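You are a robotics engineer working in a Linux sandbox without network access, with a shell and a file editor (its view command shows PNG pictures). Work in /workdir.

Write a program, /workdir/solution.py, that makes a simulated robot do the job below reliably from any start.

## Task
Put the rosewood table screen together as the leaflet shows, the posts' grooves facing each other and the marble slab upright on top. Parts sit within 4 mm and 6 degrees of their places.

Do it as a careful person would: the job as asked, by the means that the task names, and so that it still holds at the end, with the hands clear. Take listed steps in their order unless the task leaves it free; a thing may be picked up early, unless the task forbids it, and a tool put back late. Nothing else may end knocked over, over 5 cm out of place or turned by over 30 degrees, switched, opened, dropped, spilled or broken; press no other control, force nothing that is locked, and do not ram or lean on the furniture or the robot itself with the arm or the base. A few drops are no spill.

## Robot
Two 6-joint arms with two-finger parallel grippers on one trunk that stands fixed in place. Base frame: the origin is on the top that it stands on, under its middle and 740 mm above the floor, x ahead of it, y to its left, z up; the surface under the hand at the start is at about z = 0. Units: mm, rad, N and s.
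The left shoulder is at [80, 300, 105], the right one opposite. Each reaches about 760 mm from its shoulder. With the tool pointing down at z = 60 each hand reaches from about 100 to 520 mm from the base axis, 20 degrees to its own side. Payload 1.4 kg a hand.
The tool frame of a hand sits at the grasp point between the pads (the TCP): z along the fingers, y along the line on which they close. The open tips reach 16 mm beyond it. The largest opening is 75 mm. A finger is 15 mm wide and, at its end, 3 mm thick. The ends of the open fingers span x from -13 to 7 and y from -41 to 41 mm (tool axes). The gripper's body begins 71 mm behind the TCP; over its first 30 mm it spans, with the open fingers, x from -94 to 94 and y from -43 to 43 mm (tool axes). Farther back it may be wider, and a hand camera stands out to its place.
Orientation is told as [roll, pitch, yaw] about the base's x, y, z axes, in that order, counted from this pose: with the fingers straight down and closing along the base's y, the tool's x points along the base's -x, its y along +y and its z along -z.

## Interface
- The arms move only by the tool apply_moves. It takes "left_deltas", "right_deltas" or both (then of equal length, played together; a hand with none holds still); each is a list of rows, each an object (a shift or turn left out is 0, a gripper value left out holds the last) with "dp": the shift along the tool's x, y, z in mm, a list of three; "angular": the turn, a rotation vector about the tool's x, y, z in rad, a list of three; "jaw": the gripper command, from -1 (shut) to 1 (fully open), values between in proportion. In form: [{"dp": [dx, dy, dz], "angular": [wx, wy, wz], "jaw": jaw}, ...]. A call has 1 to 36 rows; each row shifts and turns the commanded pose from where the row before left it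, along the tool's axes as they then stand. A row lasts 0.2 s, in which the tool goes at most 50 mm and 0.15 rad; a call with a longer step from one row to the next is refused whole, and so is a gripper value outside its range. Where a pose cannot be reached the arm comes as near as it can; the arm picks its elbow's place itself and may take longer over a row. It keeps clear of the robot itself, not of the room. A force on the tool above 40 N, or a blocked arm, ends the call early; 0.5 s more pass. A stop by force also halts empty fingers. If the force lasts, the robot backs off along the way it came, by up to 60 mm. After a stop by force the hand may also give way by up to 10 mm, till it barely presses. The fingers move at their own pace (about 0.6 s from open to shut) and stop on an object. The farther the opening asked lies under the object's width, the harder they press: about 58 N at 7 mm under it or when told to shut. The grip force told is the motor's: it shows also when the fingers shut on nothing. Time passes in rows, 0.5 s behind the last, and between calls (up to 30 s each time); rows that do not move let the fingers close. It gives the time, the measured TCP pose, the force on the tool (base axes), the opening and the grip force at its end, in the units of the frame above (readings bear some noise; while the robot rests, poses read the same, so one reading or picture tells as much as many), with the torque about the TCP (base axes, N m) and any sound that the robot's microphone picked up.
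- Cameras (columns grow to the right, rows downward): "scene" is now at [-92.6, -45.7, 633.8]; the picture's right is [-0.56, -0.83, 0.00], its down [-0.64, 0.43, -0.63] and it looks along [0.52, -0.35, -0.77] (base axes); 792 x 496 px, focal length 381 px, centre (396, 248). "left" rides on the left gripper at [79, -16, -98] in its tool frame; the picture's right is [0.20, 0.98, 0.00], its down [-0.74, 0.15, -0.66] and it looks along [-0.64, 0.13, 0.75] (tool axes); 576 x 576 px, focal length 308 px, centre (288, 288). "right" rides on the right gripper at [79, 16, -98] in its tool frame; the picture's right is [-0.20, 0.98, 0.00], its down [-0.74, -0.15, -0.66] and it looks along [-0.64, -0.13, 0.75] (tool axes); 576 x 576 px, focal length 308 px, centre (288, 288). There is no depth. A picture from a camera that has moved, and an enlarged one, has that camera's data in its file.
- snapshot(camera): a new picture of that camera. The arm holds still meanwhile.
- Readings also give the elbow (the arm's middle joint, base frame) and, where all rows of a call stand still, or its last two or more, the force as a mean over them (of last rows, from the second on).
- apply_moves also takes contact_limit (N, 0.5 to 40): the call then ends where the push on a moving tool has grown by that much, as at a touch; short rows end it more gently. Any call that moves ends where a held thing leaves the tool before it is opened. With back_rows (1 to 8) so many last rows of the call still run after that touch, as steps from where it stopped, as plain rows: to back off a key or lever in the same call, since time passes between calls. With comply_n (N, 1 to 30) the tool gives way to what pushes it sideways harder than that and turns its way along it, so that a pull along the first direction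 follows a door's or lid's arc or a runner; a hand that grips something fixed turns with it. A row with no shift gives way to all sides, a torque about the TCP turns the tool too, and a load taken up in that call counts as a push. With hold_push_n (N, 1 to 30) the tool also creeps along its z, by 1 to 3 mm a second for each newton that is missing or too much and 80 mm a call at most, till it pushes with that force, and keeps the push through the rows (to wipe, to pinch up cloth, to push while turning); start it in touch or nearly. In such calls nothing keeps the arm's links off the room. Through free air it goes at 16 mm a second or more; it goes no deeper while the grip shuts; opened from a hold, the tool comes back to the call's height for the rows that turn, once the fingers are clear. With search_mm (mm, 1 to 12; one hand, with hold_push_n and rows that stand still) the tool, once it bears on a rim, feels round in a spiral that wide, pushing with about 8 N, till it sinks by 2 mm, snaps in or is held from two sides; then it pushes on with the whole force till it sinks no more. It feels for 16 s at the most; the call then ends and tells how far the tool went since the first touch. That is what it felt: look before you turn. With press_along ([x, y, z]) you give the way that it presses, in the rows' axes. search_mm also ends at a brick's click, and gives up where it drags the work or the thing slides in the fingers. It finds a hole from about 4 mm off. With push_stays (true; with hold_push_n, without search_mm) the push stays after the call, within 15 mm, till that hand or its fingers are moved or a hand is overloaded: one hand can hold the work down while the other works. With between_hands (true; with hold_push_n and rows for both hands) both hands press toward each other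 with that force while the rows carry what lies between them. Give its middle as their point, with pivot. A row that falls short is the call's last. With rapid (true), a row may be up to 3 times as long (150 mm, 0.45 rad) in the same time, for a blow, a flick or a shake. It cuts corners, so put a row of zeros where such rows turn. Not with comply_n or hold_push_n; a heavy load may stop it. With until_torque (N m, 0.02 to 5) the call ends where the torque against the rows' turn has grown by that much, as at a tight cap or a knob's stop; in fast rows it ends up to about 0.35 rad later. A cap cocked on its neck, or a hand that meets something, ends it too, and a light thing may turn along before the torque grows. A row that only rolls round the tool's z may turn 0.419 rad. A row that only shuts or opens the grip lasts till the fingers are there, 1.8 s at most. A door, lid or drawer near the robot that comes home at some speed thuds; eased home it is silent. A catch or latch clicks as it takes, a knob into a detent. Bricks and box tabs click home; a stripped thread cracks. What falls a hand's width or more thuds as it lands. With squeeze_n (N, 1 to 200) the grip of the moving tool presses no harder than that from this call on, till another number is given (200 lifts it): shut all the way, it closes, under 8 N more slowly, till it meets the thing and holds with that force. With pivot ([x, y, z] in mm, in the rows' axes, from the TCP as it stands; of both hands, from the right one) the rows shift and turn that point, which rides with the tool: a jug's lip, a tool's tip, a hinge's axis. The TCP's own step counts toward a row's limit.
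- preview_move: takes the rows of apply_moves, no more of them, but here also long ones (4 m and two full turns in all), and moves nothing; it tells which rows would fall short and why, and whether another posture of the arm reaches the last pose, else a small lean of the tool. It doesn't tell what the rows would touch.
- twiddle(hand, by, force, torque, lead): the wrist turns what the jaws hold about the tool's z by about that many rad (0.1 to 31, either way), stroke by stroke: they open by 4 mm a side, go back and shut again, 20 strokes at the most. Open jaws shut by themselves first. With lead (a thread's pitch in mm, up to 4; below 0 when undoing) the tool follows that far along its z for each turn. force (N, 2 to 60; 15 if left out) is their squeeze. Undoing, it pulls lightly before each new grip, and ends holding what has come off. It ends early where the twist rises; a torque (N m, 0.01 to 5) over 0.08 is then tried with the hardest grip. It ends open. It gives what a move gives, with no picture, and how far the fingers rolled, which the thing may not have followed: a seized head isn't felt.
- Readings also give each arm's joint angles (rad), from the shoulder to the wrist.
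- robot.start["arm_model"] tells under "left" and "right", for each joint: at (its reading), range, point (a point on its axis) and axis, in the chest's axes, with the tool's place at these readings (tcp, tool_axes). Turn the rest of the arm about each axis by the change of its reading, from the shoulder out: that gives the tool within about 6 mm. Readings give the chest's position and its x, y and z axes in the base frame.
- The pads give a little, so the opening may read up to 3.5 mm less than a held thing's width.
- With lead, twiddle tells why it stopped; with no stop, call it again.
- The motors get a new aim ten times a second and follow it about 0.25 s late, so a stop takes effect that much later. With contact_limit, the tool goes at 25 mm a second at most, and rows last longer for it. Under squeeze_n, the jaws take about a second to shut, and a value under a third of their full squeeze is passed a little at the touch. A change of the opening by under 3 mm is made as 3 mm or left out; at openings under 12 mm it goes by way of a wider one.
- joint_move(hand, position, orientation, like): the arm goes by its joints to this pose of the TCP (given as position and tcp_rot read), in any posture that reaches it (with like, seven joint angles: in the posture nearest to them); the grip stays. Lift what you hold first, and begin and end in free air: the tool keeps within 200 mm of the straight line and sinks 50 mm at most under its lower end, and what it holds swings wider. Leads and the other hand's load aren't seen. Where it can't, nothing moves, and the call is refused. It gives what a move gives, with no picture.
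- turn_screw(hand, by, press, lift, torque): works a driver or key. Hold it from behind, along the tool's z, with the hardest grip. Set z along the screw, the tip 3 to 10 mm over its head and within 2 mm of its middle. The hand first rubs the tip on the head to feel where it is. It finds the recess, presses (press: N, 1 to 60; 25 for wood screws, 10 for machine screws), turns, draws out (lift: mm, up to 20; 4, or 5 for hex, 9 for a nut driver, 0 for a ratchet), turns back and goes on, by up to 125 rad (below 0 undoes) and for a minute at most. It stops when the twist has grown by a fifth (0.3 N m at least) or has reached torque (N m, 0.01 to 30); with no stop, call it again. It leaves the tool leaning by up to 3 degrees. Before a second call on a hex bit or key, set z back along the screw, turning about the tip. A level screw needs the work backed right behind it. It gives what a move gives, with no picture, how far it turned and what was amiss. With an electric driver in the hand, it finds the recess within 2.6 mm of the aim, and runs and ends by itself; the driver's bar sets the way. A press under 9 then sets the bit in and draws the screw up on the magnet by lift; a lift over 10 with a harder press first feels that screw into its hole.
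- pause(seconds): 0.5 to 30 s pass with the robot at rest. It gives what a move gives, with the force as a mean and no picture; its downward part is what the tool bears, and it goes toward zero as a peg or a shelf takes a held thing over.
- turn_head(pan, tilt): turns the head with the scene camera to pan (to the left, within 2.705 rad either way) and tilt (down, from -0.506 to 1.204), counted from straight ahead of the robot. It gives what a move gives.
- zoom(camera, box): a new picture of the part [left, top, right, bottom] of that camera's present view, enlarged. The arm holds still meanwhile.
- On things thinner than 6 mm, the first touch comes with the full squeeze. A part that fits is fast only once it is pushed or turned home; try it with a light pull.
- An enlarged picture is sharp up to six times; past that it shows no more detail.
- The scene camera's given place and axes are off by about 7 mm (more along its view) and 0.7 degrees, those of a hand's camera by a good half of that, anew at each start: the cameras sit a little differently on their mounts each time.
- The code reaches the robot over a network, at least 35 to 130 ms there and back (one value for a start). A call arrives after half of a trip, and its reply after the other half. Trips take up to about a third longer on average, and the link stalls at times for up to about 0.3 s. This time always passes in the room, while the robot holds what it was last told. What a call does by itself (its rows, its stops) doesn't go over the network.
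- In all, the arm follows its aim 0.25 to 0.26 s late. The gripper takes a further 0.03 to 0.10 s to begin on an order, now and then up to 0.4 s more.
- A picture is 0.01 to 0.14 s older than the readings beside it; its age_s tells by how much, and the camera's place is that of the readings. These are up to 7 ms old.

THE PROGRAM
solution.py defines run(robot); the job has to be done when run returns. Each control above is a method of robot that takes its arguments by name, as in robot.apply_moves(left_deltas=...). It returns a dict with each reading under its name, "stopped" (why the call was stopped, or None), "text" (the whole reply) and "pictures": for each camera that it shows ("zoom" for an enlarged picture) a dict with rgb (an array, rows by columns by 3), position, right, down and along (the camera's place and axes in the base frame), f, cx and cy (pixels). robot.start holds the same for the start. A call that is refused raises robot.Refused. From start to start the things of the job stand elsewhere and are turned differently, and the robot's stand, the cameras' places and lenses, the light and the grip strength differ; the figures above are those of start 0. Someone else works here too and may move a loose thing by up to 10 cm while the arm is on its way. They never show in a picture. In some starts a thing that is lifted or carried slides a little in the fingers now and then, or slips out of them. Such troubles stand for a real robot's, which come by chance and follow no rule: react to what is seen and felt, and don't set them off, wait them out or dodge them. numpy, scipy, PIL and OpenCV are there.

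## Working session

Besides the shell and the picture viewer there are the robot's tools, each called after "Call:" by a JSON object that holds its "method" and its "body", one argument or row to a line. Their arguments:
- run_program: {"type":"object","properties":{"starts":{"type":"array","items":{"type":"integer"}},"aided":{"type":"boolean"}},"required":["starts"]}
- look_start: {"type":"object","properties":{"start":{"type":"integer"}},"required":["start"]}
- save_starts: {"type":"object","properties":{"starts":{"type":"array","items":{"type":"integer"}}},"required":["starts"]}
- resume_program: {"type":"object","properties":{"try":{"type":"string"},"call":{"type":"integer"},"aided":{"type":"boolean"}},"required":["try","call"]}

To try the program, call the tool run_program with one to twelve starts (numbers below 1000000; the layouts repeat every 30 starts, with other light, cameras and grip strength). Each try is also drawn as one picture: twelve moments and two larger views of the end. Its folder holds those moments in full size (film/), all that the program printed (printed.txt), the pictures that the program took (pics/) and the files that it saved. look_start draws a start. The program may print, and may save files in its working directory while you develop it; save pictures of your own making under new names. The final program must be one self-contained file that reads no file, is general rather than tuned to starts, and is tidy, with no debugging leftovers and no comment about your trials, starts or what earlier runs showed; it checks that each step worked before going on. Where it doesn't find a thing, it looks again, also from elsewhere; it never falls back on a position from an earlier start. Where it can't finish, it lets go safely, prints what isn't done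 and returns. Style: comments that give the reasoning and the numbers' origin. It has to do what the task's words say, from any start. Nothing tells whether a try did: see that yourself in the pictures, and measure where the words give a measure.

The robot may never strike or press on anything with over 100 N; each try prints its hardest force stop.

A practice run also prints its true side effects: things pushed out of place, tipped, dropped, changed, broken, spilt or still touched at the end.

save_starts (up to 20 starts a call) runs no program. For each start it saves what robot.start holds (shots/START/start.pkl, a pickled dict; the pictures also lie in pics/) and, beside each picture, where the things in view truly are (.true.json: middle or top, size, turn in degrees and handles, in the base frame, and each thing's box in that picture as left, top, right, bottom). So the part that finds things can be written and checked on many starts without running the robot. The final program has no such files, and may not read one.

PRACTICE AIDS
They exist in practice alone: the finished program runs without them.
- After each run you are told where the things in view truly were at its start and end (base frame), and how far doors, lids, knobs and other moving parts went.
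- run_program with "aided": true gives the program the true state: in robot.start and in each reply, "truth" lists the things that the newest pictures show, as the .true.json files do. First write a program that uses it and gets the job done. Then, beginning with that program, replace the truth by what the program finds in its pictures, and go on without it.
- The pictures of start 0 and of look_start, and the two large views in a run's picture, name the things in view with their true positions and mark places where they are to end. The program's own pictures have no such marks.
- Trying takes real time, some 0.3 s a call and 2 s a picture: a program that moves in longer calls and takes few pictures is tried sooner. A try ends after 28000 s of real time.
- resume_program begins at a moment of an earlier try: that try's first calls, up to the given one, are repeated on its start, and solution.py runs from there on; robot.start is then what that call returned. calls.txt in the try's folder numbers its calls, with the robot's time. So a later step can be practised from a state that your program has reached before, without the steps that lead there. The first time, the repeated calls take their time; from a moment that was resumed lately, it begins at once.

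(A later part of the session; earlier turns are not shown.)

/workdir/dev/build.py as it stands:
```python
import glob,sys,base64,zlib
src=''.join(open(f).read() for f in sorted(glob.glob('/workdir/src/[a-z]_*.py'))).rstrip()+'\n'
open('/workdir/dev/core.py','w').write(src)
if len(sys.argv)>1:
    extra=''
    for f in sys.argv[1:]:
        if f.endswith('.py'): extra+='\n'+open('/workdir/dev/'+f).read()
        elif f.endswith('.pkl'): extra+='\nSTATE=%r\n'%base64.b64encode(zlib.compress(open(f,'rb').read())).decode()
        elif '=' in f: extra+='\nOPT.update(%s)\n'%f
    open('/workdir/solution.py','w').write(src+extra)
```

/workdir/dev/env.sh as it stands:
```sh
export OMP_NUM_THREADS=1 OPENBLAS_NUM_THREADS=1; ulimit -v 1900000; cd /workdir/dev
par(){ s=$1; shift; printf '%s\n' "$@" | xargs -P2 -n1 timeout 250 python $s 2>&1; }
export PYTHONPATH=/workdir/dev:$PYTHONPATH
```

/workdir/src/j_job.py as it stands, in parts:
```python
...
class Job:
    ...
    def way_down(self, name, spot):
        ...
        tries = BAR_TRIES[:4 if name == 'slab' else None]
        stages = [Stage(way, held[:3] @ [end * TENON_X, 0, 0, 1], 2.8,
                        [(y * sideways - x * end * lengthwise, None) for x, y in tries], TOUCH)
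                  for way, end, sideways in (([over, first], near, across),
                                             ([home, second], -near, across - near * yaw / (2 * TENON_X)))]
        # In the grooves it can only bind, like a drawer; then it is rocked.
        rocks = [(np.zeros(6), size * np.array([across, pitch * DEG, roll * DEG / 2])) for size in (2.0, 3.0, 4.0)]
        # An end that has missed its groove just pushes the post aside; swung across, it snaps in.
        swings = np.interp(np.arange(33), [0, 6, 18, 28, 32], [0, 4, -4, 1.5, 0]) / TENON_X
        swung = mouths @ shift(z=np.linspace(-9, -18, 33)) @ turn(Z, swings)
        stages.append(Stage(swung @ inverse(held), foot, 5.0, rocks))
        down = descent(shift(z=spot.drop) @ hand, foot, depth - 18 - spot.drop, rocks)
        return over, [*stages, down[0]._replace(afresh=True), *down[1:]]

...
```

```bash
cd /workdir/dev; . ./env.sh; sed -n 283,322p ../src/j_job.py; cat dbg.py | head -150; cat xslab.py
```

```text
                    step, sways = tries.pop(0)
                    aside = about(way[-1][:3] @ [*point, 1], step) @ first
                    if sways is None:
                        arm.line(aside @ way, CREEP, touch, point)
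                    else:
                        give = GIVE
                        self.rub(arm, aside @ way[-1], point, step.any(), sways)
                else:
                    return

    def way_down(self, name, spot):
        """The hand's pose over a spot and the stages from there, as things are now believed to be."""
        belief, depth = self.belief, depth_of(name, spot)
        goal, held = belief.pose(spot.parent) @ spot.pose, belief.local[name]
        hand = goal @ inverse(held)
        foot = apply(inverse(hand), np.r_[goal[:2, 3], apply(goal, shape_of(name).corners)[:, 2].min()][None])[0]
        if spot.parent is None:
            if kind_of(name) == 'bracket':
                # Its weight is near the straight edge.  Let go with a lean of 6 degrees that way it
                # falls, but so it does on the rebound from a lean of 1 degree the other way.
                hand = goal @ turn(Y, 2 * DEG) @ inverse(held)
            return shift(z=HOVER) @ hand, descent(hand, foot, 0.0)
        lengthwise, across, _, roll, pitch, yaw = np.kron(np.eye(2), goal[:3, :3].T)    # twists in the part's axes
        if spot.parent == 'holder' or name not in BARS:
            tries = [(x * lengthwise + y * across, radius * np.diag([1, 1, 0, 0, 0, 1.3 * DEG])[[0, 1, 5]])
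                     for x, y, radius in PEG_TRIES]
            mouth = Stage([shift(z=depth - 5.5) @ hand], foot, 3.0, tries)
            return shift(z=depth + HOVER) @ hand, [mouth, *descent(hand, foot, depth - 5.5, tries[:3])]
        # The posts may lean a little, so the bar is lined up with the mouths of their grooves.
        ends = apply(inverse(spot.pose), self.post_tops())[:, :2]
        span = ends[0] - ends[1]
        mouths = goal @ shift(*ends.mean(0), depth) @ turn(Z, np.arctan(span[1] / span[0]))
        near = np.sign(inverse(held)[0, 0])    # the end on the camera's side goes first
        aside, rise = END_GAP + TENON_X - abs(span[0]) / 2, TENON_X * SLANT
        over, first, home, second = (
            mouths @ shift(near * x, 0, z) @ turn(Y, near * SLANT) @ inverse(held) for x, z in (
                (-aside, rise + HOVER), (-aside, rise - 5), (max(aside, 0), rise - 5), (max(aside, 0), -rise - 5)))
        # The second end moves across only by turning about the first.  The slab is held by its top,
        # and turns a little between the pads at each landing; soon a new look serves better than a try.
        tries = BAR_TRIES[:4 if name == 'slab' else None]

# ======================= development appendix =======================
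import pickle as _pk, time as _tm, traceback as _tb, base64 as _b64, zlib as _zl, sys as _sys
np.set_printoptions(precision=1, suppress=True, linewidth=220)
_LOG = open('log.txt', 'w'); _S = dict(calls=0, n=0, t0=_tm.time(), truth=None, t=0, pics=0)
OPT = dict(overlay=True, maxsteps=99)
def L(*a): print(f"[{_S['calls']}]", *a, file=_LOG, flush=True)
_print = print
def P(*a): _print(*a, flush=True); L('##', *a)
def print(*a, **k): _print(*a, **k) if k else P(f"c{_S['calls']}", *a)
def tw(T): return untwist(T) * [1, 1, 1, 1 / DEG, 1 / DEG, 1 / DEG]
class _Robot:
    def __init__(s, r): s.r = r; s.start = r.start; s.Refused = r.Refused
    def __getattr__(s, n):
        f = getattr(s.r, n)
        def g(**k):
            _S['calls'] += 1; r = f(**k); _S['t'] = r.get('t', _S['t'])
            if n in ('zoom', 'snapshot'): _S['pics'] += 1
            if r.get('truth'): _S['truth'] = r['truth']
            if 'short by' in r.get('text', ''): P('SHORT', _S['calls'], [l[:200] for l in r['text'].split('\n') if 'short by' in l][:1])
            if r.get('stopped'): L('## STOP', n, r['stopped'])
            _S['last'] = r if 'right_ft_force' in r else _S.get('last')
            for key in r:
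                if 'sound' in key and r[key]: P('SOUND', r[key])
            return r
        return g
def _overlay(view, members, pose, others, text, size=400):
    edges, _ = visible_edges(view, members, pose, others)
    px = view.project(apply(pose, edges.points)); im = (255 * (view.rgb / 255) ** 0.7).astype(np.uint8)
    if len(px): lo = px.min(0) - 25; hi = px.max(0) + 25; c = (lo + hi) / 2; h = max(hi - lo) / 2
    else: c = view.size / 2; h = max(view.size) / 2
    s = size / (2 * h); M = np.array([[s, 0, size / 2 - s * c[0]], [0, s, size / 2 - s * c[1]]])
    im = cv2.warpAffine(im, M, (size, size), flags=cv2.INTER_CUBIC)
    for p, w in zip(px, edges.weights):
        q = M @ [*p, 1]; cv2.circle(im, (int(round(q[0])), int(round(q[1]))), 0, (0, 255, 0) if w == 1 else (0, 255, 255), 1)
    cv2.putText(im, text, (3, 12), 0, 0.42, (255, 255, 0), 1)
    return im
_OV = []
def _wrap(cls, name):
    def deco(f):
        o = getattr(cls, name); setattr(cls, name, lambda s, *a, **k: f(o, s, *a, **k))
    return deco
@_wrap(Eyes, 'fit')
def _(o, s, view, name, *a, **k):
    f = o(s, view, name, *a, **k); _S.setdefault('fits', []).append((name, f, s.belief.relative(view.camera, name)[0], s.model(view, name))); return f
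def _report(view, res, taken=None):
    fits = _S.pop('fits', []); good = [x for x in fits if x[1]]
    if not good: return
    name, f, exp, (mem, oth) = max(good, key=lambda x: x[1].support if res == 'id' or str(res).startswith('risen') else 2 * (x[1] is taken) + (x is fits[0]))
    txt = f"{len(_OV)} c{_S['calls']} {view.camera[0]} {name} {res}{'-MOVED' if taken else ''} " + '/'.join(f'{x[1].support:.2f}' for x in good) + f' sh{f.shown:.2f}'
    L('  fit', txt, 'f', round(view.focal), tw(inverse(exp) @ f.pose))
    _OV.append(cv2.imencode('.jpg', _overlay(view, mem, f.pose, oth, txt)[..., ::-1], [1, 90])[1])
@_wrap(Eyes, 'recognise')
def _(o, s, view, name, *a, **k):
    _S.pop('fits', None); _S['taken'] = None; r = o(s, view, name, *a, **k); _report(view, r, _S['taken']); return r
_outdoes = outdoes
def outdoes(view, a, b):
    r = _outdoes(view, a, b)
    if r: _S['taken'] = a
    return r
_slide_of = slide_of
def slide_of(*a):
    r = _slide_of(*a)
    if r: L('## slab slid', r)
    return r
@_wrap(Job, 'progress')
def _(o, s):
    r = o(s)
    if s.belief.parent.get('slab') == 'stand' and _S.get('prog') != _S['calls']:
        _S['prog'] = _S['calls']; L('## offsets', *[f"{n}{(s.belief.local[n] @ [*shape_of(n).centre, 1] - SEATS[k] @ [*shape_of(n).centre, 1])[:3]}" for k, n in r[0].items() if kind_of(n) in ('post', 'slab')])
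    return r
@_wrap(Eyes, 'credit')
def _(o, s, view, name, fit):
    r = o(s, view, name, fit); L(f'    credit {name} support {fit.support:.2f} match {_S["match"]:.2f} size {fit.edges.weights.sum():.0f} -> {r:.0f}'); return r
_colour_match = colour_match
def colour_match(*a):
    _S['match'] = _colour_match(*a); return _S['match']
@_wrap(Eyes, 'view')
def _(o, s, *a, **k):
    _S['view'] = o(s, *a, **k); return _S['view']
@_wrap(Eyes, 'identify')
def _(o, s, *a, **k):
    _S.pop('fits', None); r = o(s, *a, **k); _report(_S['view'], 'id'); return r
_OBS = []
@_wrap(Belief, 'observe')
def _(o, s, observer, name, measured, information):
    if observer: _OBS.append(dict(call=_S['calls'], observer=observer, name=name, measured=measured, information=information, parent=s.parent[name], local=s.local[name], cam=s.local[observer],
                     head=s.local.get('head'), joints=dict(s.joints), lag=dict(s.lag), load=dict(s.load)))
    return o(s, observer, name, measured, information)
@_wrap(Arm, 'learn')
def _(o, s, goal, *a):
    L('    learn miss', s.miss(goal), 'lead', s.lead * 1000); return o(s, goal, *a)
@_wrap(Job, 'rub')
def _(o, s, arm, hand, point, hop, radius):
    m = arm.miss(hand, point); r = o(s, arm, hand, point, hop, radius); L('## rub', np.abs(radius).max().round(1), m, '->', arm.miss(hand, point)); _S['seq'][-1] += '*'; return r
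@_wrap(Arm, 'line')
def _(o, s, goals, *a, **k):
    r = o(s, goals, *a, **k); g = np.reshape(goals, (-1, 4, 4))[-1]
    if len(a) > 1 and a[1] == TOUCH:
        m = s.miss(g, a[2]); L('## enter', m); _S['seq'][-1] += '^' if m[2] < -2.8 else '.'
    L('   line to', g[:3, 3], 'miss', s.miss(g), 'F', np.array(_S['last'][s.side + '_ft_force']), 'w', round(s.opening(), 1)); return r
@_wrap(Arm, 'settle')
def _(o, s, goal, back, tol, point=(0, 0, 0)):
    r = o(s, goal, back, tol, point); L('   settled', s.miss(goal, point), 'rot', tw(inverse(s.pose()) @ goal)[3:], 'F', np.array(_S['last'][s.side + '_ft_force'])); return r
@_wrap(Arm, 'swing')
def _(o, s, q):
    r = o(s, q); q = q[-1]; L('   swing', s.side, q.round(2).tolist(), 'err mrad', (q - s.joints()) * 1000); return r
@_wrap(Arm, 'set_opening')
def _(o, s, w):
    r = o(s, w); L('   jaw', w, '->', s.opening()); return r
def _desc(m):
    h = m.goal @ m.grasp.pose
    return f"{m.name}:{m.side[0]} -> {m.seat or (m.goal[:2, 3].round().tolist(), round(np.degrees(np.arctan2(m.goal[1, 0], m.goal[0, 0]))))} tilt {np.degrees(np.arccos(min(1,-h[2, 2]))):.0f} drop {m.drop}"
@_wrap(Planner, 'next_move')
def _(o, s, *a, **k):
    t = _tm.time(); m = o(s, *a, **k)
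    L(f"## c{_S['calls']} {_tm.time() - _S['t0']:.0f}s plan({_tm.time() - t:.0f}s)", m and _desc(m)); m and L('ways', m.ways); _S.setdefault('seq', []).append(m and m.name[0] + m.name[-1] + m.side[0] + ('' if m.seat else '>')); return m
@_wrap(Job, 'take_stock')
def _(o, s):
    if s.troubles > OPT.get('maxtroubles', 4): raise SystemError('max troubles')
    L('## take stock'); return o(s)
@_wrap(Job, 'way_down')
def _(o, s, name, spot):
    r = o(s, name, spot)
    if spot.parent == 'stand' and kind_of(name) in BARS: L('   tops', *[(s.belief.local[p] @ [4, 0, 125, 1])[:2] for p in s.posts()])
    return r
@_wrap(Eyes, 'notches')
def _(o, s, cam, name):
    _S.pop('fits', None); r = o(s, cam, name); _report(_S['view'], 'id'); P('notches', cam, name, r.round(2).tolist()); return r
@_wrap(Eyes, 'has_risen')
def _(o, s, cam, name):
    _S.pop('fits', None); r = o(s, cam, name); _report(_S['view'], f'risen{r}'); return r
@_wrap(Job, 'step')
def _(o, s):
    _S['n'] += 1
    if _S['n'] > OPT['maxsteps'] or s.troubles > OPT.get('maxtroubles', 4): raise SystemError('max steps')
    _save(s, f"state_{_S['calls']}.pkl")
    for n, T in s.belief.scene().items(): L('  at', n, (T @ [*shape_of(n).centre, 1])[:3], 'rel', tw(s.belief.local[n]))
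    return o(s)
class _Pk(_pk.Pickler):
    def persistent_id(s, o):
        if isinstance(o, _Robot): return 'robot'
        if isinstance(o, np.ndarray) and o.ndim == 3 and o.size > 300000: return 'img'
        if isinstance(o, type) and o.__name__ in globals() and globals()[o.__name__] is o and o.__module__ == Job.__module__: return 'cls' + o.__name__
def _dump(o):
    if isinstance(o, _Robot): return ('@robot',)
    if isinstance(o, Belief) and _S.get('inb'): return ('@belief',)
    if type(o).__name__ in ('Job', 'Belief', 'Arm', 'Eyes', 'View', 'Room'):
        return ('@obj', type(o).__name__, {k: [] if k == 'failed' else _dump(v) for k, v in vars(o).items() if k not in ('rgb', 'channels', 'robot', 'belief', 'arms', 'nominal')})
    if isinstance(o, dict): return {k: _dump(v) if k != 'failed' else [] for k, v in o.items()}

# --- experiment: the witness stays out and measures the slab's ends after every leg
_X = dict(side=None)
def _ends(T): return np.array([(T @ [e * TENON_X, 0, 0, 1])[:3] - [0, 0, FOOT_TOP + POST_LENGTH] for e in (1, -1)])
def _measure(job, tag):
    b, side = job.belief, _X['side']
    rel = inverse(b.pose('stand')) @ b.pose('slab'); txt = f'{tag:7s} read {_ends(rel).ravel()}'
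    if side:
        view = job.eyes.view_of(side, ['stand', 'slab']); _S.pop('fits', None)
        st = job.eyes.fit(view, 'stand', on_table('stand', b.pose('stand'), 1.5, 0.5)); sl = job.eyes.fit(view, 'slab', spread(2, 1.0))
        _report(view, 'id'); seen = inverse(st.pose) @ sl.pose; tops = []
        for p in job.posts():
            f = job.eyes.fit(view, p, spread(0.3, np.array([2, 2, 0.5])))
            tops.append((inverse(st.pose) @ f.pose @ [4, 0, 125, 1])[:2] if f else [np.nan] * 2)
        txt += f' seen {_ends(seen).ravel()} tops {np.ravel(tops)} stand {(inverse(b.relative(view.camera, "stand")[0]) @ st.pose)[:2, 3]}'
    L('## X', txt)
def _stay(s, side, names):
    if _X['side']: s.eyes.look(side, ['stand', *names]); return
    things = {name: s.belief.pose(name) for name in s.belief.things()}
    arm, space, skin = s.arms[side], s.room.space(side, bodies_of(things), False), hand_skin(side, WIDEST)
    _, postures, merits = s.broadside(space)
    for q in postures[np.argsort(-merits)[:20]]:
        if corners := space.route(arm.joints(), q, skin, 35.0):
            arm.swing(corners); s.eyes.look(side, ['stand']); s.eyes.look(side, ['stand', *names]); _X['side'] = side; return
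Job.witness = _stay
_put = Job.put
def _legs(s, spot, v):
    side, g1, g2, extra = v[:4]
    belief, depth = s.belief, depth_of('slab', spot)
    goal, held = belief.pose(spot.parent) @ spot.pose, belief.local['slab']
    ends = apply(inverse(spot.pose), s.post_tops())[:, :2]; span = ends[0] - ends[1]
    mouths = goal @ shift(*ends.mean(0), depth) @ turn(Z, np.arctan(span[1] / span[0]))
    near = np.sign(inverse(held)[0, 0]) * side; play = abs(span[0]) / 2 - TENON_X; slant = (v[4] if len(v) > 4 else 3.5) * DEG; rise = TENON_X * slant
    home = max(g2 - play, 0)
    poses = [mouths @ shift(near * x, 0, z) @ turn(Y, near * slant) @ inverse(held) for x, z in ((play - g1, rise + HOVER), (play - g1, rise - 5), (home, rise - 5), (home + extra, -rise - 5))]
    return poses, [held[:3] @ [e * TENON_X, 0, 0, 1] for e in (near, -near)]
def _state(job):
    b, side = job.belief, _X['side']; view = job.eyes.view_of(side, ['stand', BAR])
    st = job.eyes.fit(view, 'stand', on_table('stand', b.pose('stand'), 1.5, 0.5)); sl = job.eyes.fit(view, BAR, spread(2, 1.0))
    e = _ends(inverse(st.pose) @ sl.pose); tops = []
    for p in job.posts():
        f = job.eyes.fit(view, p, spread(0.3, np.array([2, 2, 0.5]))); tops.append((inverse(st.pose) @ f.pose @ [4, 0, 125, 1])[:2])
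    tops = np.array(sorted(tops, key=lambda t: -t[0])); _S.pop('fits', None)
    near = int(inverse(b.local[BAR])[0, 0] < 0); k = [near, 1 - near]
    e = e if e[0, 0] > 0 else e[::-1]
    if (inverse(b.pose('stand')) @ b.pose(BAR))[0, 0] < 0: k = k[::-1]
    return f'gap(near,far) {(np.abs(tops[:, 0]) - np.abs(e[:, 0]))[k]} dy {(e[:, 1] - tops[:, 1])[k]} z {e[k, 2]} tops {np.abs(tops[k, 0])}'
def _xput(s, move, spot):
    if move.name != 'slab': return _put(s, move, spot)
    def first_lower(arm, stages): raise StopIteration
    s.lower = first_lower
    try: _put(s, move, spot)
    except StopIteration: pass
    del s.lower; arm = s.arms[move.side]; score = {}
    for v in OPT['variants'] * OPT.get('rounds', 1):
        (over, first, home, second), points = _legs(s, spot, v); arm.settle(over, UP, 1.0, points[0])
        arm.line(first); m1 = arm.miss(first, points[0]); res = 'ok'
        if -m1[2] > 2.8: res = 'B1'
        else:
            arm.line([home, second]); m2 = arm.miss(second, points[1])
            if -m2[2] > 2.8: res = 'B2'
        L('## X', v, res, _state(s)); score.setdefault(str(v), []).append(res)
        arm.line([shift(z=16) @ arm.pose(), shift(z=2) @ over]); s.must_see(move.side, ['slab'])
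        s.unsettle(); s.witness(_X['side'], [*s.posts(), 'slab'])
    for k, r in score.items(): P(k, *r)
    raise SystemError('done')
Job.put = _xput
def _xput2(s, move, spot):
    """The program's own lowering through the first three stages, with errors put in."""
    global BAR; BAR = OPT.get('bar', 'slab')
    if move.name != BAR or spot.parent != 'stand': return _put(s, move, spot)
    def first_lower(arm, stages): raise StopIteration
    s.lower = first_lower
    try: _put(s, move, spot)
    except StopIteration: pass
    del s.lower; arm = s.arms[move.side]; score = {}
    if not _X['side']: s.witness(SIDES[1 - SIDES.index(move.side)], [*s.posts(), BAR])
    for v in OPT['errors'] * OPT.get('rounds', 1):
        over, stages = s.way_down(BAR, spot); G = s.belief.pose('stand') @ spot.pose; near = np.sign(inverse(s.belief.local[BAR])[0, 0])
        E = G @ shift(-near * v[0], v[1]) @ turn(Z, v[2] * DEG) @ inverse(G)
        stages = [st._replace(way=E @ np.array(st.way)) for st in stages[:3]]
        arm.settle(E @ over, UP, 1.0, stages[0].point); _S['seq'].append(''); s.lower(arm, stages)
        h = (s.belief.pose(BAR) - G)[2, 3] - depth_of(BAR, spot); res = ('ok' if h < -14 else 'NO') + _S['seq'].pop()
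        L('## X', v, res, _state(s)); score.setdefault(str(v), []).append(res)
        arm.line([shift(z=max(10 - h, 10)) @ arm.pose(), shift(z=2) @ over]); s.must_see(move.side, [BAR])
        s.unsettle(); s.witness(_X['side'], [*s.posts(), BAR])
    for k, r in score.items(): P(k, *r)
    raise SystemError('done')
_xput1 = _xput
Job.put = lambda s, *a: (_xput2 if 'errors' in OPT else _xput1)(s, *a)
```

```bash
cd /workdir/dev; . ./env.sh; sed -i 's/\[0, 4, -4, 1.5, 0\]/[0, 3.5, -3.5, 1.5, 0]/' ../src/j_job.py; python build.py dbg.py maxtroubles=8; wc -l ../solution.py
```

```text
3227 ../solution.py
```

Call:
{"method": "run_program", "body": {
  "starts": [190,191,192,193,194,195,196,197,198,199]
}}

```text
start 190: the program ran to its end; ended at 1231 s after 733 calls; force stops 0; side effects: none; picture: runs/072_start190/film.png
truly, at the start (base frame, mm): screen stand middle [274.0, -70.0, 14.0], turned -143.0 degrees; grooved post middle [154.0, -277.0, 9.0], turned 82.0 degrees; grooved post middle [254.0, -309.0, 9.0], turned 113.0 degrees; carved bracket middle [245.0, 257.0, 46.0], turned 152.0 degrees; carved bracket middle [226.0, 222.0, 46.0], turned 152.0 degrees; carved bracket middle [207.0, 187.0, 46.0], turned 152.0 degrees; carved bracket middle [188.0, 152.0, 46.0], turned 152.0 degrees; carved panel middle [259.0, 182.0, 25.0], turned -118.0 degrees; cross rail middle [15.0, -136.0, 8.0], turned 9.0 degrees; marble slab middle [300.0, 160.0, 89.0], turned -118.0 degrees; small block middle [338.0, 360.0, 11.0], turned -76.0 degrees; small block middle [328.0, 425.0, 11.0], turned 10.0 degrees; small block middle [256.0, 389.0, 11.0], turned -99.0 degrees; slotted holder middle [256.0, 184.0, 11.0], turned -118.0 degrees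; leaflet middle [543.0, -117.0, 133.0], turned -84.0 degrees; large cap block middle [363.0, 510.0, 18.0], turned -82.0 degrees
truly, at the end (base frame, mm): screen stand middle [340.0, -80.0, 14.0], turned 179.0 degrees; grooved post middle [262.0, -78.0, 82.0], turned -1.0 degrees; grooved post middle [420.0, -81.0, 82.0], turned 179.0 degrees; carved bracket middle [418.0, -52.0, 53.0], turned 90.0 degrees; carved bracket middle [262.0, -49.0, 53.0], turned 89.0 degrees; carved bracket middle [418.0, -110.0, 53.0], turned -91.0 degrees; carved bracket middle [262.0, -108.0, 53.0], turned -91.0 degrees; carved panel middle [340.0, -80.0, 47.0], turned 179.0 degrees; cross rail middle [342.0, -80.0, 74.0], turned 179.0 degrees; marble slab middle [340.0, -80.0, 164.0], turned 179.0 degrees; small block middle [256.0, 389.0, 11.0], turned -99.0 degrees; small block middle [338.0, 360.0, 11.0], turned -76.0 degrees; small block middle [328.0, 425.0, 11.0], turned 10.0 degrees; small block middle [188.0, 389.0, 11.0], turned -102.0 degrees; small block middle [256.0, 457.0, 11.0], turned -87.0 degrees; small block middle [188.0, 457.0, 11.0], turned 5.0 degrees
c206 Trouble: the right arm was stopped in row 15 (right hand): the held thing left the tool; the commanded pose is now the measured one.
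notches scene post2 [0.82, 0.15, 0.07, 0.09]
c733 The screen is put together.
sdr> sdr> p1r> p1r* p2r> p2r p2r b1l> b1l> b1r* b2l> b2r b3l> b3r*** b4l> b4l* plr.. rlr.. sbr..
end calls 733 pics 205 real 1901s sim 1230s

start 191: the program ran to its end; ended at 881 s after 556 calls; force stops 0; side effects: none; picture: runs/072_start191/film.png
truly, at the start (base frame, mm): screen stand middle [231.0, 22.0, 14.0], turned 23.0 degrees; grooved post middle [154.0, -172.0, 9.0], turned 107.0 degrees; grooved post middle [229.0, -203.0, 9.0], turned 95.0 degrees; carved bracket middle [254.0, 298.0, 46.0], turned -167.0 degrees; carved bracket middle [263.0, 259.0, 46.0], turned -167.0 degrees; carved bracket middle [272.0, 220.0, 46.0], turned -167.0 degrees; carved bracket middle [281.0, 181.0, 46.0], turned -167.0 degrees; carved panel middle [314.0, 251.0, 25.0], turned -77.0 degrees; cross rail middle [322.0, -226.0, 8.0], turned -113.0 degrees; marble slab middle [359.0, 261.0, 89.0], turned -77.0 degrees; slotted holder middle [310.0, 250.0, 11.0], turned -77.0 degrees; leaflet middle [507.0, -96.0, 133.0], turned -99.0 degrees; small block middle [338.0, 460.0, 11.0], turned -76.0 degrees; small block middle [188.0, 489.0, 11.0], turned -102.0 degrees; small block middle [256.0, 557.0, 11.0], turned -87.0 degrees; large cap block middle [363.0, 610.0, 18.0], turned -82.0 degrees
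truly, at the end (base frame, mm): screen stand middle [280.0, -1.0, 14.0], turned 1.0 degrees; grooved post middle [358.0, 0.0, 82.0], turned -180.0 degrees; grooved post middle [202.0, -2.0, 82.0], turned 1.0 degrees; carved bracket middle [117.0, 42.0, 18.0], turned -78.0 degrees; carved bracket middle [358.0, -29.0, 53.0], turned -91.0 degrees; carved bracket middle [358.0, 29.0, 53.0], turned 91.0 degrees; carved bracket middle [202.0, 27.0, 53.0], turned 90.0 degrees; carved panel middle [314.0, 251.0, 25.0], turned -77.0 degrees; cross rail middle [322.0, -226.0, 8.0], turned -113.0 degrees; marble slab middle [359.0, 261.0, 89.0], turned -77.0 degrees; small block middle [256.0, 489.0, 11.0], turned -99.0 degrees; small block middle [338.0, 460.0, 11.0], turned -76.0 degrees; small block middle [256.0, 557.0, 11.0], turned -87.0 degrees; small block middle [328.0, 525.0, 11.0], turned 10.0 degrees; small block middle [256.0, 625.0, 11.0], turned -6.0 degrees; slotted holder middle [310.0, 250.0, 11.0], turned -77.0 degrees
017 rad)"]
SHORT 445 ["left hand out of reach, approached as far as the arm can: row 1 (row 1: the arm would meet the robot's body; short by 23.0 mm and 0.035 rad)"]
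c445 Trouble: the left arm is held back.
SHORT 463 ["left hand out of reach, approached as far as the arm can: row 1 (row 1: the arm would meet the robot's body; short by 5.0 mm and 0.0 rad)"]
SHORT 464 ["left hand out of reach, approached as far as the arm can: row 1 (row 1: the arm would meet the robot's body; short by 26.0 mm and 0.035 rad)"]
c464 Trouble: the hand does not get to the bracket4.
SHORT 477 ["left hand out of reach, approached as far as the arm can: row 4 (row 4: the arm would meet the robot's body; short by 6.0 mm and 0.0 rad)"]
SHORT 480 ["left hand out of reach, approached as far as the arm can: row 1 (row 1: the arm would meet the robot's body; short by 3.0 mm and 0.035 rad)"]
c480 Trouble: the left arm is held back.
SHORT 499 ["left hand out of reach, approached as far as the arm can: row 1 (row 1: the arm would meet the robot's body; short by 6.0 mm and 0.0 rad)"]
SHORT 500 ["left hand out of reach, approached as far as the arm can: row 1 (row 1: the arm would meet the robot's body; short by 26.0 mm and 0.035 rad)"]
c500 Trouble: the hand does not get to the bracket4.
SHORT 513 ["left hand out of reach, approached as far as the arm can: row 4 (row 4: the arm would meet the robot's body; short by 7.0 mm and 0.0 rad)"]
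SHORT 516 ["left hand out of reach, approached as far as the arm can: row 1 (row 1: the arm would meet the robot's body; short by 4.0 mm and 0.035 rad)"]
c516 Trouble: the left arm is held back.
SHORT 535 ["left hand out of reach, approached as far as the arm can: row 1 (row 1: the arm would meet the robot's body; short by 4.0 mm and 0.0 rad)"]
SHORT 536 ["left hand out of reach, approached as far as the arm can: row 1 (row 1: the arm would meet the robot's body; short by 24.0 mm and 0.035 rad)"]
c536 Trouble: the hand does not get to the bracket4.
SHORT 549 ["left hand out of reach, approached as far as the arm can: row 4 (row 4: the arm would meet the robot's body; short by 8.0 mm and 0.0 rad)"]
SHORT 552 ["left hand out of reach, approached as far as the arm can: row 1 (row 1: the arm would meet the robot's body; short by 5.0 mm and 0.035 rad)"]
c552 Trouble: the left arm is held back.
EXC SystemError('max troubles')
sdr> sdr> p1r p2r p2r b1l b1l b2l b3l> b3r b4l> b4l> b4r> b4r b4l> b4l> b4l> b4l> b4l> b4l> b4l>
end calls 556 pics 166 real 1369s sim 881s

start 192: the program ran to its end; ended at 1813 s after 1122 calls; force stops 0; side effects: none; picture: runs/072_start192/film.png
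truly, at the start (base frame, mm): screen stand middle [270.0, -301.0, 14.0], turned -59.0 degrees; grooved post middle [91.0, -466.0, 9.0], turned 80.0 degrees; grooved post middle [322.0, -556.0, 9.0], turned 85.0 degrees; carved bracket middle [160.0, 7.0, 46.0], turned 178.0 degrees; carved bracket middle [158.0, -33.0, 46.0], turned 178.0 degrees; carved bracket middle [157.0, -73.0, 46.0], turned 178.0 degrees; carved bracket middle [155.0, -113.0, 46.0], turned 178.0 degrees; carved panel middle [206.0, -55.0, 25.0], turned -92.0 degrees; cross rail middle [415.0, -354.0, 8.0], turned -98.0 degrees; marble slab middle [251.0, -56.0, 89.0], turned -92.0 degrees; large cap block middle [413.0, 260.0, 18.0], turned -82.0 degrees; small block middle [306.0, 275.0, 11.0], turned -6.0 degrees; column plinth middle [328.0, 400.0, 69.0], turned -90.0 degrees; small block middle [378.0, 175.0, 11.0], turned 10.0 degrees; small block middle [306.0, 207.0, 11.0], turned -87.0 degrees; small block middle [238.0, 275.0, 11.0], turned -83.0 degrees
truly, at the end (base frame, mm): screen stand middle [276.0, -481.0, 14.0], turned -12.0 degrees; grooved post middle [355.0, -498.0, 82.0], turned 168.0 degrees; grooved post middle [197.0, -466.0, 82.0], turned -12.0 degrees; carved bracket middle [347.0, -526.0, 53.0], turned -100.0 degrees; carved bracket middle [358.0, -469.0, 53.0], turned 78.0 degrees; carved bracket middle [206.0, -437.0, 53.0], turned 79.0 degrees; carved panel middle [276.0, -481.0, 47.0], turned 168.0 degrees; cross rail middle [274.0, -482.0, 74.0], turned -12.0 degrees; marble slab middle [256.0, -605.0, 22.0], turned 171.0 degrees; small block middle [306.0, 275.0, 11.0], turned -6.0 degrees; large cap block middle [413.0, 260.0, 18.0], turned -82.0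 degrees; small block middle [306.0, 207.0, 11.0], turned -87.0 degrees; small block middle [238.0, 207.0, 11.0], turned 5.0 degrees; small block middle [378.0, 175.0, 11.0], turned 10.0 degrees; small block middle [306.0, 139.0, 11.0], turned -99.0 degrees; small block middle [238.0, 139.0, 11.0], turned -102.0 degrees
c686 Trouble: not found: slab.
c743 Trouble: not found: slab.
c797 Trouble: not found: slab.
c849 Trouble: not found: slab.
c898 Trouble: not found: slab.
c950 Trouble: not found: slab.
c1007 Trouble: not found: slab.
c1065 Trouble: not found: slab.
c1120 Trouble: not found: slab.
EXC SystemError('max troubles')
sdr> sdr> p1r> p1r* p2r> sdr> p2r p2r**** b2r b1r b3r> b3r b4r> b4r plr.. rlr.^^^^^^^. sbr..*
end calls 1122 pics 422 real 2585s sim 1813s

start 193: the program ran to its end; ended at 927 s after 575 calls; force stops 0; side effects: none; picture: runs/072_start193/film.png
truly, at the start (base frame, mm): screen stand middle [317.0, -216.0, 14.0], turned 180.0 degrees; grooved post middle [169.0, -403.0, 9.0], turned 62.0 degrees; grooved post middle [257.0, -445.0, 9.0], turned 100.0 degrees; carved bracket middle [210.0, 65.0, 46.0], turned 152.0 degrees; carved bracket middle [191.0, 29.0, 46.0], turned 152.0 degrees; carved bracket middle [172.0, -6.0, 46.0], turned 152.0 degrees; carved bracket middle [153.0, -41.0, 46.0], turned 152.0 degrees; carved panel middle [224.0, -11.0, 25.0], turned -118.0 degrees; cross rail middle [408.0, -417.0, 8.0], turned -69.0 degrees; marble slab middle [264.0, -33.0, 89.0], turned -118.0 degrees; small block middle [378.0, 275.0, 11.0], turned 10.0 degrees; large cap block middle [413.0, 360.0, 18.0], turned -82.0 degrees; small block middle [388.0, 210.0, 11.0], turned -76.0 degrees; small block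 middle [306.0, 307.0, 11.0], turned -87.0 degrees; small block middle [306.0, 239.0, 11.0], turned -99.0 degrees; small block middle [306.0, 375.0, 11.0], turned -6.0 degrees
truly, at the end (base frame, mm): screen stand middle [342.0, -239.0, 14.0], turned 167.0 degrees; grooved post middle [418.0, -256.0, 82.0], turned 167.0 degrees; grooved post middle [265.0, -220.0, 82.0], turned -13.0 degrees; carved bracket middle [424.0, -228.0, 53.0], turned 77.0 degrees; carved bracket middle [272.0, -192.0, 53.0], turned 77.0 degrees; carved bracket middle [259.0, -249.0, 53.0], turned -103.0 degrees; carved panel middle [342.0, -238.0, 47.0], turned 167.0 degrees; cross rail middle [341.0, -238.0, 74.0], turned -13.0 degrees; marble slab middle [341.0, -238.0, 164.0], turned 167.0 degrees; small block middle [306.0, 375.0, 11.0], turned -6.0 degrees; small block middle [238.0, 375.0, 11.0], turned -83.0 degrees; small block middle [306.0, 307.0, 11.0], turned -87.0 degrees; small block middle [238.0, 307.0, 11.0], turned 5.0 degrees; column plinth middle [328.0, 500.0, 69.0], turned -90.0 degrees; large cap block middle [413.0, 360.0, 18.0], turned -82.0 degrees; small block middle [306.0, 239.0, 11.0], turned -99.0 degrees
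c167 Trouble: the post1 is not where it was.
c575 The screen is put together.
sdr> sdr> p2r p2r* p1r p1r> p1r p1r b1r b2r b3r b4r* plr.. rlr.. sbr..
end calls 575 pics 172 real 1525s sim 926s

start 194: the program ran to its end; ended at 1046 s after 634 calls; force stops 0; side effects: none; picture: runs/072_start194/film.png
truly, at the start (base frame, mm): screen stand middle [203.0, -232.0, 14.0], turned -90.0 degrees; grooved post middle [183.0, -470.0, 9.0], turned 58.0 degrees; grooved post middle [319.0, -338.0, 9.0], turned 101.0 degrees; carved bracket middle [158.0, 97.0, 46.0], turned -161.0 degrees; carved bracket middle [171.0, 59.0, 46.0], turned -161.0 degrees; carved bracket middle [185.0, 21.0, 46.0], turned -161.0 degrees; carved bracket middle [198.0, -17.0, 46.0], turned -161.0 degrees; carved panel middle [223.0, 56.0, 25.0], turned -71.0 degrees; cross rail middle [314.0, -165.0, 8.0], turned 95.0 degrees; marble slab middle [267.0, 71.0, 89.0], turned -71.0 degrees; small block middle [378.0, 275.0, 11.0], turned 10.0 degrees; large cap block middle [413.0, 360.0, 18.0], turned -82.0 degrees; small block middle [388.0, 210.0, 11.0], turned -76.0 degrees; small block middle [306.0, 307.0, 11.0], turned -87.0 degrees; small block middle [306.0, 239.0, 11.0], turned -99.0 degrees; small block middle [306.0, 375.0, 11.0], turned -6.0 degrees
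truly, at the end (base frame, mm): screen stand middle [278.0, -181.0, 14.0], turned 1.0 degrees; grooved post middle [200.0, -182.0, 82.0], turned 1.0 degrees; grooved post middle [356.0, -179.0, 82.0], turned -179.0 degrees; carved bracket middle [199.0, -153.0, 53.0], turned 91.0 degrees; carved bracket middle [355.0, -150.0, 53.0], turned 92.0 degrees; carved bracket middle [200.0, -212.0, 53.0], turned -89.0 degrees; carved panel middle [278.0, -181.0, 47.0], turned -179.0 degrees; cross rail middle [278.0, -181.0, 74.0], turned 1.0 degrees; marble slab middle [279.0, -180.0, 164.0], turned -179.0 degrees; small block middle [306.0, 375.0, 11.0], turned -6.0 degrees; small block middle [238.0, 375.0, 11.0], turned -83.0 degrees; small block middle [306.0, 307.0, 11.0], turned -87.0 degrees; small block middle [238.0, 307.0, 11.0], turned 5.0 degrees; column plinth middle [328.0, 500.0, 69.0], turned -90.0 degrees; large cap block middle [413.0, 360.0, 18.0], turned -82.0 degrees; small block middle [306.0, 239.0, 11.0], turned -99.0 degrees
c105 Trouble: the stand is not where it was.
SHORT 291 ["right hand out of reach, approached as far as the arm can: row 1 (row 1: the arm would meet the robot's body; short by 5.0 mm and 0.0 rad)"]
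c634 The screen is put together.
sdr> rlr> sdr> sdr> p1r p2r> p2r p2r b1r b2r b4r b3r> b3r plr.. rlr.. sbr.. sbr
end calls 634 pics 187 real 1739s sim 1046s

start 195: the program ran to its end; ended at 1618 s after 1100 calls; force stops 0; side effects: none; picture: runs/072_start195/film.png
truly, at the start (base frame, mm): screen stand middle [98.0, -145.0, 14.0], turned -15.0 degrees; grooved post middle [172.0, -324.0, 9.0], turned 92.0 degrees; grooved post middle [299.0, -407.0, 9.0], turned 72.0 degrees; carved bracket middle [102.0, 104.0, 46.0], turned -165.0 degrees; carved bracket middle [113.0, 65.0, 46.0], turned -165.0 degrees; carved bracket middle [123.0, 26.0, 46.0], turned -165.0 degrees; carved bracket middle [133.0, -12.0, 46.0], turned -165.0 degrees; carved panel middle [164.0, 58.0, 25.0], turned -75.0 degrees; cross rail middle [300.0, -141.0, 8.0], turned -69.0 degrees; marble slab middle [209.0, 70.0, 89.0], turned -75.0 degrees; small block middle [338.0, 260.0, 11.0], turned -76.0 degrees; small block middle [328.0, 325.0, 11.0], turned 10.0 degrees; large cap block middle [363.0, 410.0, 18.0], turned -82.0 degrees; leaflet middle [538.0, -214.0, 133.0], turned -92.0 degrees; small block middle [256.0, 289.0, 11.0], turned -99.0 degrees; small block middle [256.0, 357.0, 11.0], turned -87.0 degrees
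truly, at the end (base frame, mm): screen stand middle [320.0, -284.0, 14.0], turned -30.0 degrees; grooved post middle [387.0, -323.0, 82.0], turned 150.0 degrees; grooved post middle [252.0, -244.0, 82.0], turned -30.0 degrees; carved bracket middle [267.0, -219.0, 53.0], turned 60.0 degrees; carved bracket middle [401.0, -298.0, 53.0], turned 60.0 degrees; carved bracket middle [237.0, -270.0, 53.0], turned -120.0 degrees; carved bracket middle [372.0, -349.0, 53.0], turned -120.0 degrees; carved panel middle [320.0, -284.0, 47.0], turned 150.0 degrees; cross rail middle [319.0, -283.0, 74.0], turned 150.0 degrees; marble slab middle [319.0, -283.0, 164.0], turned 150.0 degrees; small block middle [328.0, 325.0, 11.0], turned 10.0 degrees; small block middle [338.0, 260.0, 11.0], turned -76.0 degrees; leaflet middle [552.0, 550.0, 133.0], turned -90.0 degrees; slotted holder middle [162.0, 57.0, 11.0], turned -75.0 degrees
c111 Trouble: the post1 is not where it was.
c561 Trouble: the right arm was stopped in row 11 (right hand): the held thing left the tool; the commanded pose is now the measured one.
c644 Trouble: not found: panel.
c734 Trouble: not found: panel.
c813 Trouble: not found: panel.
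c900 Trouble: not found: panel.
c1100 The screen is put together.
sdr> sdr> p1r p2r p1r p1r b1l> b1l> b1r b2l> b2r b4r> b4r b3l> b3r plr plr.. rlr.. sbr..
end calls 1100 pics 469 real 2390s sim 1618s

start 196: the program ran to its end; ended at 1063 s after 650 calls; force stops 0; side effects: none; picture: runs/072_start196/film.png
truly, at the start (base frame, mm): screen stand middle [229.0, -207.0, 14.0], turned -101.0 degrees; grooved post middle [178.0, -415.0, 9.0], turned 63.0 degrees; grooved post middle [284.0, -418.0, 9.0], turned 114.0 degrees; carved bracket middle [262.0, 73.0, 46.0], turned -147.0 degrees; carved bracket middle [283.0, 39.0, 46.0], turned -147.0 degrees; carved bracket middle [305.0, 5.0, 46.0], turned -147.0 degrees; carved bracket middle [326.0, -28.0, 46.0], turned -147.0 degrees; carved panel middle [334.0, 48.0, 25.0], turned -57.0 degrees; cross rail middle [391.0, -548.0, 8.0], turned -119.0 degrees; marble slab middle [373.0, 73.0, 89.0], turned -57.0 degrees; small block middle [378.0, 275.0, 11.0], turned 10.0 degrees; large cap block middle [413.0, 360.0, 18.0], turned -82.0 degrees; small block middle [388.0, 210.0, 11.0], turned -76.0 degrees; small block middle [306.0, 307.0, 11.0], turned -87.0 degrees; small block middle [306.0, 239.0, 11.0], turned -99.0 degrees; small block middle [306.0, 375.0, 11.0], turned -6.0 degrees
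truly, at the end (base frame, mm): screen stand middle [323.0, -176.0, 14.0], turned 164.0 degrees; grooved post middle [399.0, -199.0, 82.0], turned 164.0 degrees; grooved post middle [247.0, -155.0, 82.0], turned -16.0 degrees; carved bracket middle [256.0, -127.0, 53.0], turned 74.0 degrees; carved bracket middle [389.0, -226.0, 53.0], turned -106.0 degrees; carved bracket middle [240.0, -183.0, 53.0], turned -107.0 degrees; carved bracket middle [405.0, -170.0, 53.0], turned 74.0 degrees; carved panel middle [322.0, -177.0, 47.0], turned 164.0 degrees; cross rail middle [323.0, -177.0, 74.0], turned -16.0 degrees; marble slab middle [325.0, -178.0, 164.0], turned -16.0 degrees; small block middle [306.0, 375.0, 11.0], turned -6.0 degrees; small block middle [238.0, 375.0, 11.0], turned -83.0 degrees; small block middle [306.0, 307.0, 11.0], turned -87.0 degrees; small block middle [238.0, 307.0, 11.0], turned 5.0 degrees; column plinth middle [328.0, 500.0, 69.0], turned -90.0 degrees; large cap block middle [413.0, 360.0, 18.0], turned -82.0 degrees
c101 Trouble: the post2 is not where it was.
c650 The screen is put together.
sdr> sdr> p2r p1r p1r p2r> p2r p2r b2r b3r b4l b4l** b1r> b1r plr.. rlr.. sbl..*
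end calls 650 pics 200 real 1757s sim 1063s

start 197: the program ran to its end; ended at 1286 s after 769 calls; force stops 0; side effects: none; picture: runs/072_start197/film.png
truly, at the start (base frame, mm): screen stand middle [252.0, -267.0, 14.0], turned -5.0 degrees; grooved post middle [209.0, -461.0, 9.0], turned 70.0 degrees; grooved post middle [288.0, -456.0, 9.0], turned 91.0 degrees; carved bracket middle [101.0, -17.0, 46.0], turned -156.0 degrees; carved bracket middle [117.0, -54.0, 46.0], turned -156.0 degrees; carved bracket middle [133.0, -90.0, 46.0], turned -156.0 degrees; carved bracket middle [149.0, -127.0, 46.0], turned -156.0 degrees; carved panel middle [169.0, -53.0, 25.0], turned -66.0 degrees; cross rail middle [444.0, -474.0, 8.0], turned -22.0 degrees; marble slab middle [211.0, -34.0, 89.0], turned -66.0 degrees; small block middle [378.0, 275.0, 11.0], turned 10.0 degrees; large cap block middle [413.0, 360.0, 18.0], turned -82.0 degrees; small block middle [388.0, 210.0, 11.0], turned -76.0 degrees; small block middle [306.0, 307.0, 11.0], turned -87.0 degrees; leaflet middle [504.0, -139.0, 133.0], turned -95.0 degrees; small block middle [306.0, 239.0, 11.0], turned -99.0 degrees
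truly, at the end (base frame, mm): screen stand middle [266.0, -431.0, 14.0], turned 1.0 degrees; grooved post middle [188.0, -434.0, 82.0], turned 1.0 degrees; grooved post middle [344.0, -430.0, 82.0], turned -178.0 degrees; carved bracket middle [187.0, -404.0, 53.0], turned 92.0 degrees; carved bracket middle [343.0, -400.0, 53.0], turned 91.0 degrees; carved panel middle [265.0, -432.0, 47.0], turned -179.0 degrees; cross rail middle [265.0, -432.0, 74.0], turned 1.0 degrees; marble slab middle [265.0, -432.0, 164.0], turned -178.0 degrees; small block middle [306.0, 375.0, 11.0], turned -6.0 degrees; small block middle [306.0, 307.0, 11.0], turned -87.0 degrees; small block middle [238.0, 307.0, 11.0], turned 5.0 degrees; large cap block middle [413.0, 360.0, 18.0], turned -82.0 degrees; small block middle [306.0, 239.0, 11.0], turned -99.0 degrees; small block middle [238.0, 239.0, 11.0], turned -102.0 degrees; small block middle [378.0, 275.0, 11.0], turned 10.0 degrees; small block middle [388.0, 210.0, 11.0], turned -76.0 degrees
c218 Trouble: the right arm was stopped in row 6 (right hand): the held thing left the tool; the commanded pose is now the measured one.
notches scene post2 [0.0, 0.0, 0.0, 0.0]
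notches right post2 [0.89, 0.13, 0.02, 0.04]
c769 The screen is put together.
sdr> sdr> p1r* p2r> sdr> p2r p2r> p2r p2r b1r b2r* b3r> b3r*** b4l> b4l> b4r* plr.. rlr> rlr.. sbr..
end calls 769 pics 241 real 1921s sim 1286s

start 198: the program ran to its end; ended at 1192 s after 730 calls; force stops 0; side effects: none; picture: runs/072_start198/film.png
truly, at the start (base frame, mm): screen stand middle [264.0, -325.0, 14.0], turned -8.0 degrees; grooved post middle [335.0, -556.0, 9.0], turned 95.0 degrees; grooved post middle [263.0, -510.0, 9.0], turned 85.0 degrees; carved bracket middle [151.0, 0.0, 46.0], turned 169.0 degrees; carved bracket middle [143.0, -39.0, 46.0], turned 169.0 degrees; carved bracket middle [135.0, -78.0, 46.0], turned 169.0 degrees; carved bracket middle [127.0, -117.0, 46.0], turned 169.0 degrees; carved panel middle [186.0, -68.0, 25.0], turned -101.0 degrees; cross rail middle [210.0, -508.0, 8.0], turned 96.0 degrees; marble slab middle [231.0, -77.0, 89.0], turned -101.0 degrees; large cap block middle [413.0, 260.0, 18.0], turned -82.0 degrees; small block middle [306.0, 275.0, 11.0], turned -6.0 degrees; column plinth middle [328.0, 400.0, 69.0], turned -90.0 degrees; leaflet middle [542.0, -345.0, 133.0], turned -73.0 degrees; small block middle [378.0, 175.0, 11.0], turned 10.0 degrees; small block middle [306.0, 207.0, 11.0], turned -87.0 degrees
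truly, at the end (base frame, mm): screen stand middle [323.0, -366.0, 14.0], turned 12.0 degrees; grooved post middle [246.0, -382.0, 82.0], turned 12.0 degrees; grooved post middle [399.0, -350.0, 82.0], turned -168.0 degrees; carved bracket middle [393.0, -322.0, 53.0], turned 102.0 degrees; carved bracket middle [240.0, -354.0, 53.0], turned 102.0 degrees; carved bracket middle [252.0, -411.0, 53.0], turned -78.0 degrees; carved panel middle [322.0, -366.0, 47.0], turned -168.0 degrees; cross rail middle [322.0, -366.0, 74.0], turned -168.0 degrees; marble slab middle [323.0, -366.0, 164.0], turned -168.0 degrees; column plinth middle [328.0, 400.0, 69.0], turned -90.0 degrees; small block middle [306.0, 275.0, 11.0], turned -6.0 degrees; small block middle [238.0, 275.0, 11.0], turned -83.0 degrees; large cap block middle [413.0, 260.0, 18.0], turned -82.0 degrees; small block middle [306.0, 207.0, 11.0], turned -87.0 degrees; small block middle [238.0, 207.0, 11.0], turned 5.0 degrees; small block middle [378.0, 175.0, 11.0], turned 10.0 degrees
c99 Trouble: the stand is not where it was.
SHORT 123 ["right hand out of reach, approached as far as the arm can: row 7 (row 7: the arm would meet the robot's body; short by 7.0 mm and 0.0 rad)"]
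SHORT 125 ["right hand out of reach, approached as far as the arm can: row 2 (row 2: the arm would meet the robot's body; short by 3.0 mm and 0.0 rad)"]
c130 Trouble: the hand does not get to the stand.
c730 The screen is put together.
p1r> p1r> sdr> sdr> sdr> p1r* p2r> p2r* p2r b1r> b1r b2l> b2l> b2r b3r> b3r b4r> b4r* plr.. rlr.. sbr..
end calls 730 pics 214 real 1838s sim 1192s

start 199: the program ran to its end; ended at 912 s after 568 calls; force stops 0; side effects: none; picture: runs/072_start199/film.png
truly, at the start (base frame, mm): screen stand middle [228.0, -339.0, 14.0], turned -103.0 degrees; grooved post middle [220.0, -556.0, 9.0], turned 84.0 degrees; grooved post middle [280.0, -549.0, 9.0], turned 91.0 degrees; carved bracket middle [252.0, -4.0, 46.0], turned 166.0 degrees; carved bracket middle [242.0, -43.0, 46.0], turned 166.0 degrees; carved bracket middle [233.0, -82.0, 46.0], turned 166.0 degrees; carved bracket middle [223.0, -121.0, 46.0], turned 166.0 degrees; carved panel middle [284.0, -74.0, 25.0], turned -104.0 degrees; cross rail middle [323.0, -578.0, 8.0], turned -90.0 degrees; marble slab middle [329.0, -86.0, 89.0], turned -104.0 degrees; large cap block middle [413.0, 260.0, 18.0], turned -82.0 degrees; small block middle [306.0, 275.0, 11.0], turned -6.0 degrees; column plinth middle [328.0, 400.0, 69.0], turned -90.0 degrees; small block middle [378.0, 175.0, 11.0], turned 10.0 degrees; small block middle [306.0, 207.0, 11.0], turned -87.0 degrees; small block middle [238.0, 275.0, 11.0], turned -83.0 degrees
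truly, at the end (base frame, mm): screen stand middle [279.0, -441.0, 14.0], turned 2.0 degrees; grooved post middle [358.0, -440.0, 82.0], turned -178.0 degrees; grooved post middle [201.0, -443.0, 82.0], turned 2.0 degrees; carved bracket middle [356.0, -410.0, 53.0], turned 91.0 degrees; carved panel middle [279.0, -442.0, 47.0], turned -178.0 degrees; cross rail middle [280.0, -442.0, 74.0], turned 2.0 degrees; marble slab middle [279.0, -442.0, 164.0], turned -179.0 degrees; column plinth middle [328.0, 400.0, 69.0], turned -90.0 degrees; small block middle [306.0, 275.0, 11.0], turned -6.0 degrees; small block middle [238.0, 275.0, 11.0], turned -83.0 degrees; large cap block middle [413.0, 260.0, 18.0], turned -82.0 degrees; small block middle [306.0, 207.0, 11.0], turned -87.0 degrees; small block middle [238.0, 207.0, 11.0], turned 5.0 degrees; small block middle [378.0, 175.0, 11.0], turned 10.0 degrees; leaflet middle [495.0, -426.0, 133.0], turned -84.0 degrees; small block middle [306.0, 139.0, 11.0], turned -99.0 degrees
c119 Trouble: the right arm was stopped in row 14 (right hand): the held thing left the tool; the commanded pose is now the measured one.
c568 The screen is put together.
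sdr> p1r> sdr> sdr> p1r p2r* p2r b1r b2r b3r b4r plr.. rlr.. sbr..
end calls 568 pics 175 real 1491s sim 912s
```

```bash
cd /workdir/dev; . ./env.sh; cat lg; grep -n '##' ../runs/072_start192/log.txt | sed -n '1,400p' | tail -n +1 | awk -F'[][]' '$2>=540 && $2<=700' | cut -c1-220
```

```text
#!/bin/bash
# lg RUN_START FROM TO [extra grep -v]
f=$(ls -d /workdir/runs/0*$1/log.txt | head -1)
grep -v -E "swing|\]   at |ways|learn miss${4:+|$4}" $f | awk -F'[][]' -v a=$2 -v b=$3 '$2+0>=a && $2+0<=b' | cut -c1-160 | sed -E 's/ +/ /g; s/\[ /[/g'
877:[540] ## enter [-2.6  2.1 -5.8]
879:[541] ## enter [-2.9  1.9 -5.7]
881:[542] ## enter [-3.1  2.4 -6. ]
883:[543] ## enter [-3.1  1.8 -5.4]
885:[544] ## enter [-2.7  3.9 -5.4]
887:[545] ## enter [0.5 0.3 0.3]
902:[559] ## take stock
928:[570] ## c570 1676s plan(0s) slab:r -> slab tilt 58 drop 0
984:[613] ## enter [ 0.7  1.  -0.2]
986:[614] ## enter [ 2.7 -1.3  1. ]
994:[620] ## rub 2.0 [ 0.8  2.6 -5.1] -> [ 3.4 -0.5 -2.5]
1003:[628] ## take stock
1034:[686] ## c686 Trouble: not found: slab.
1036:[688] ## take stock
```

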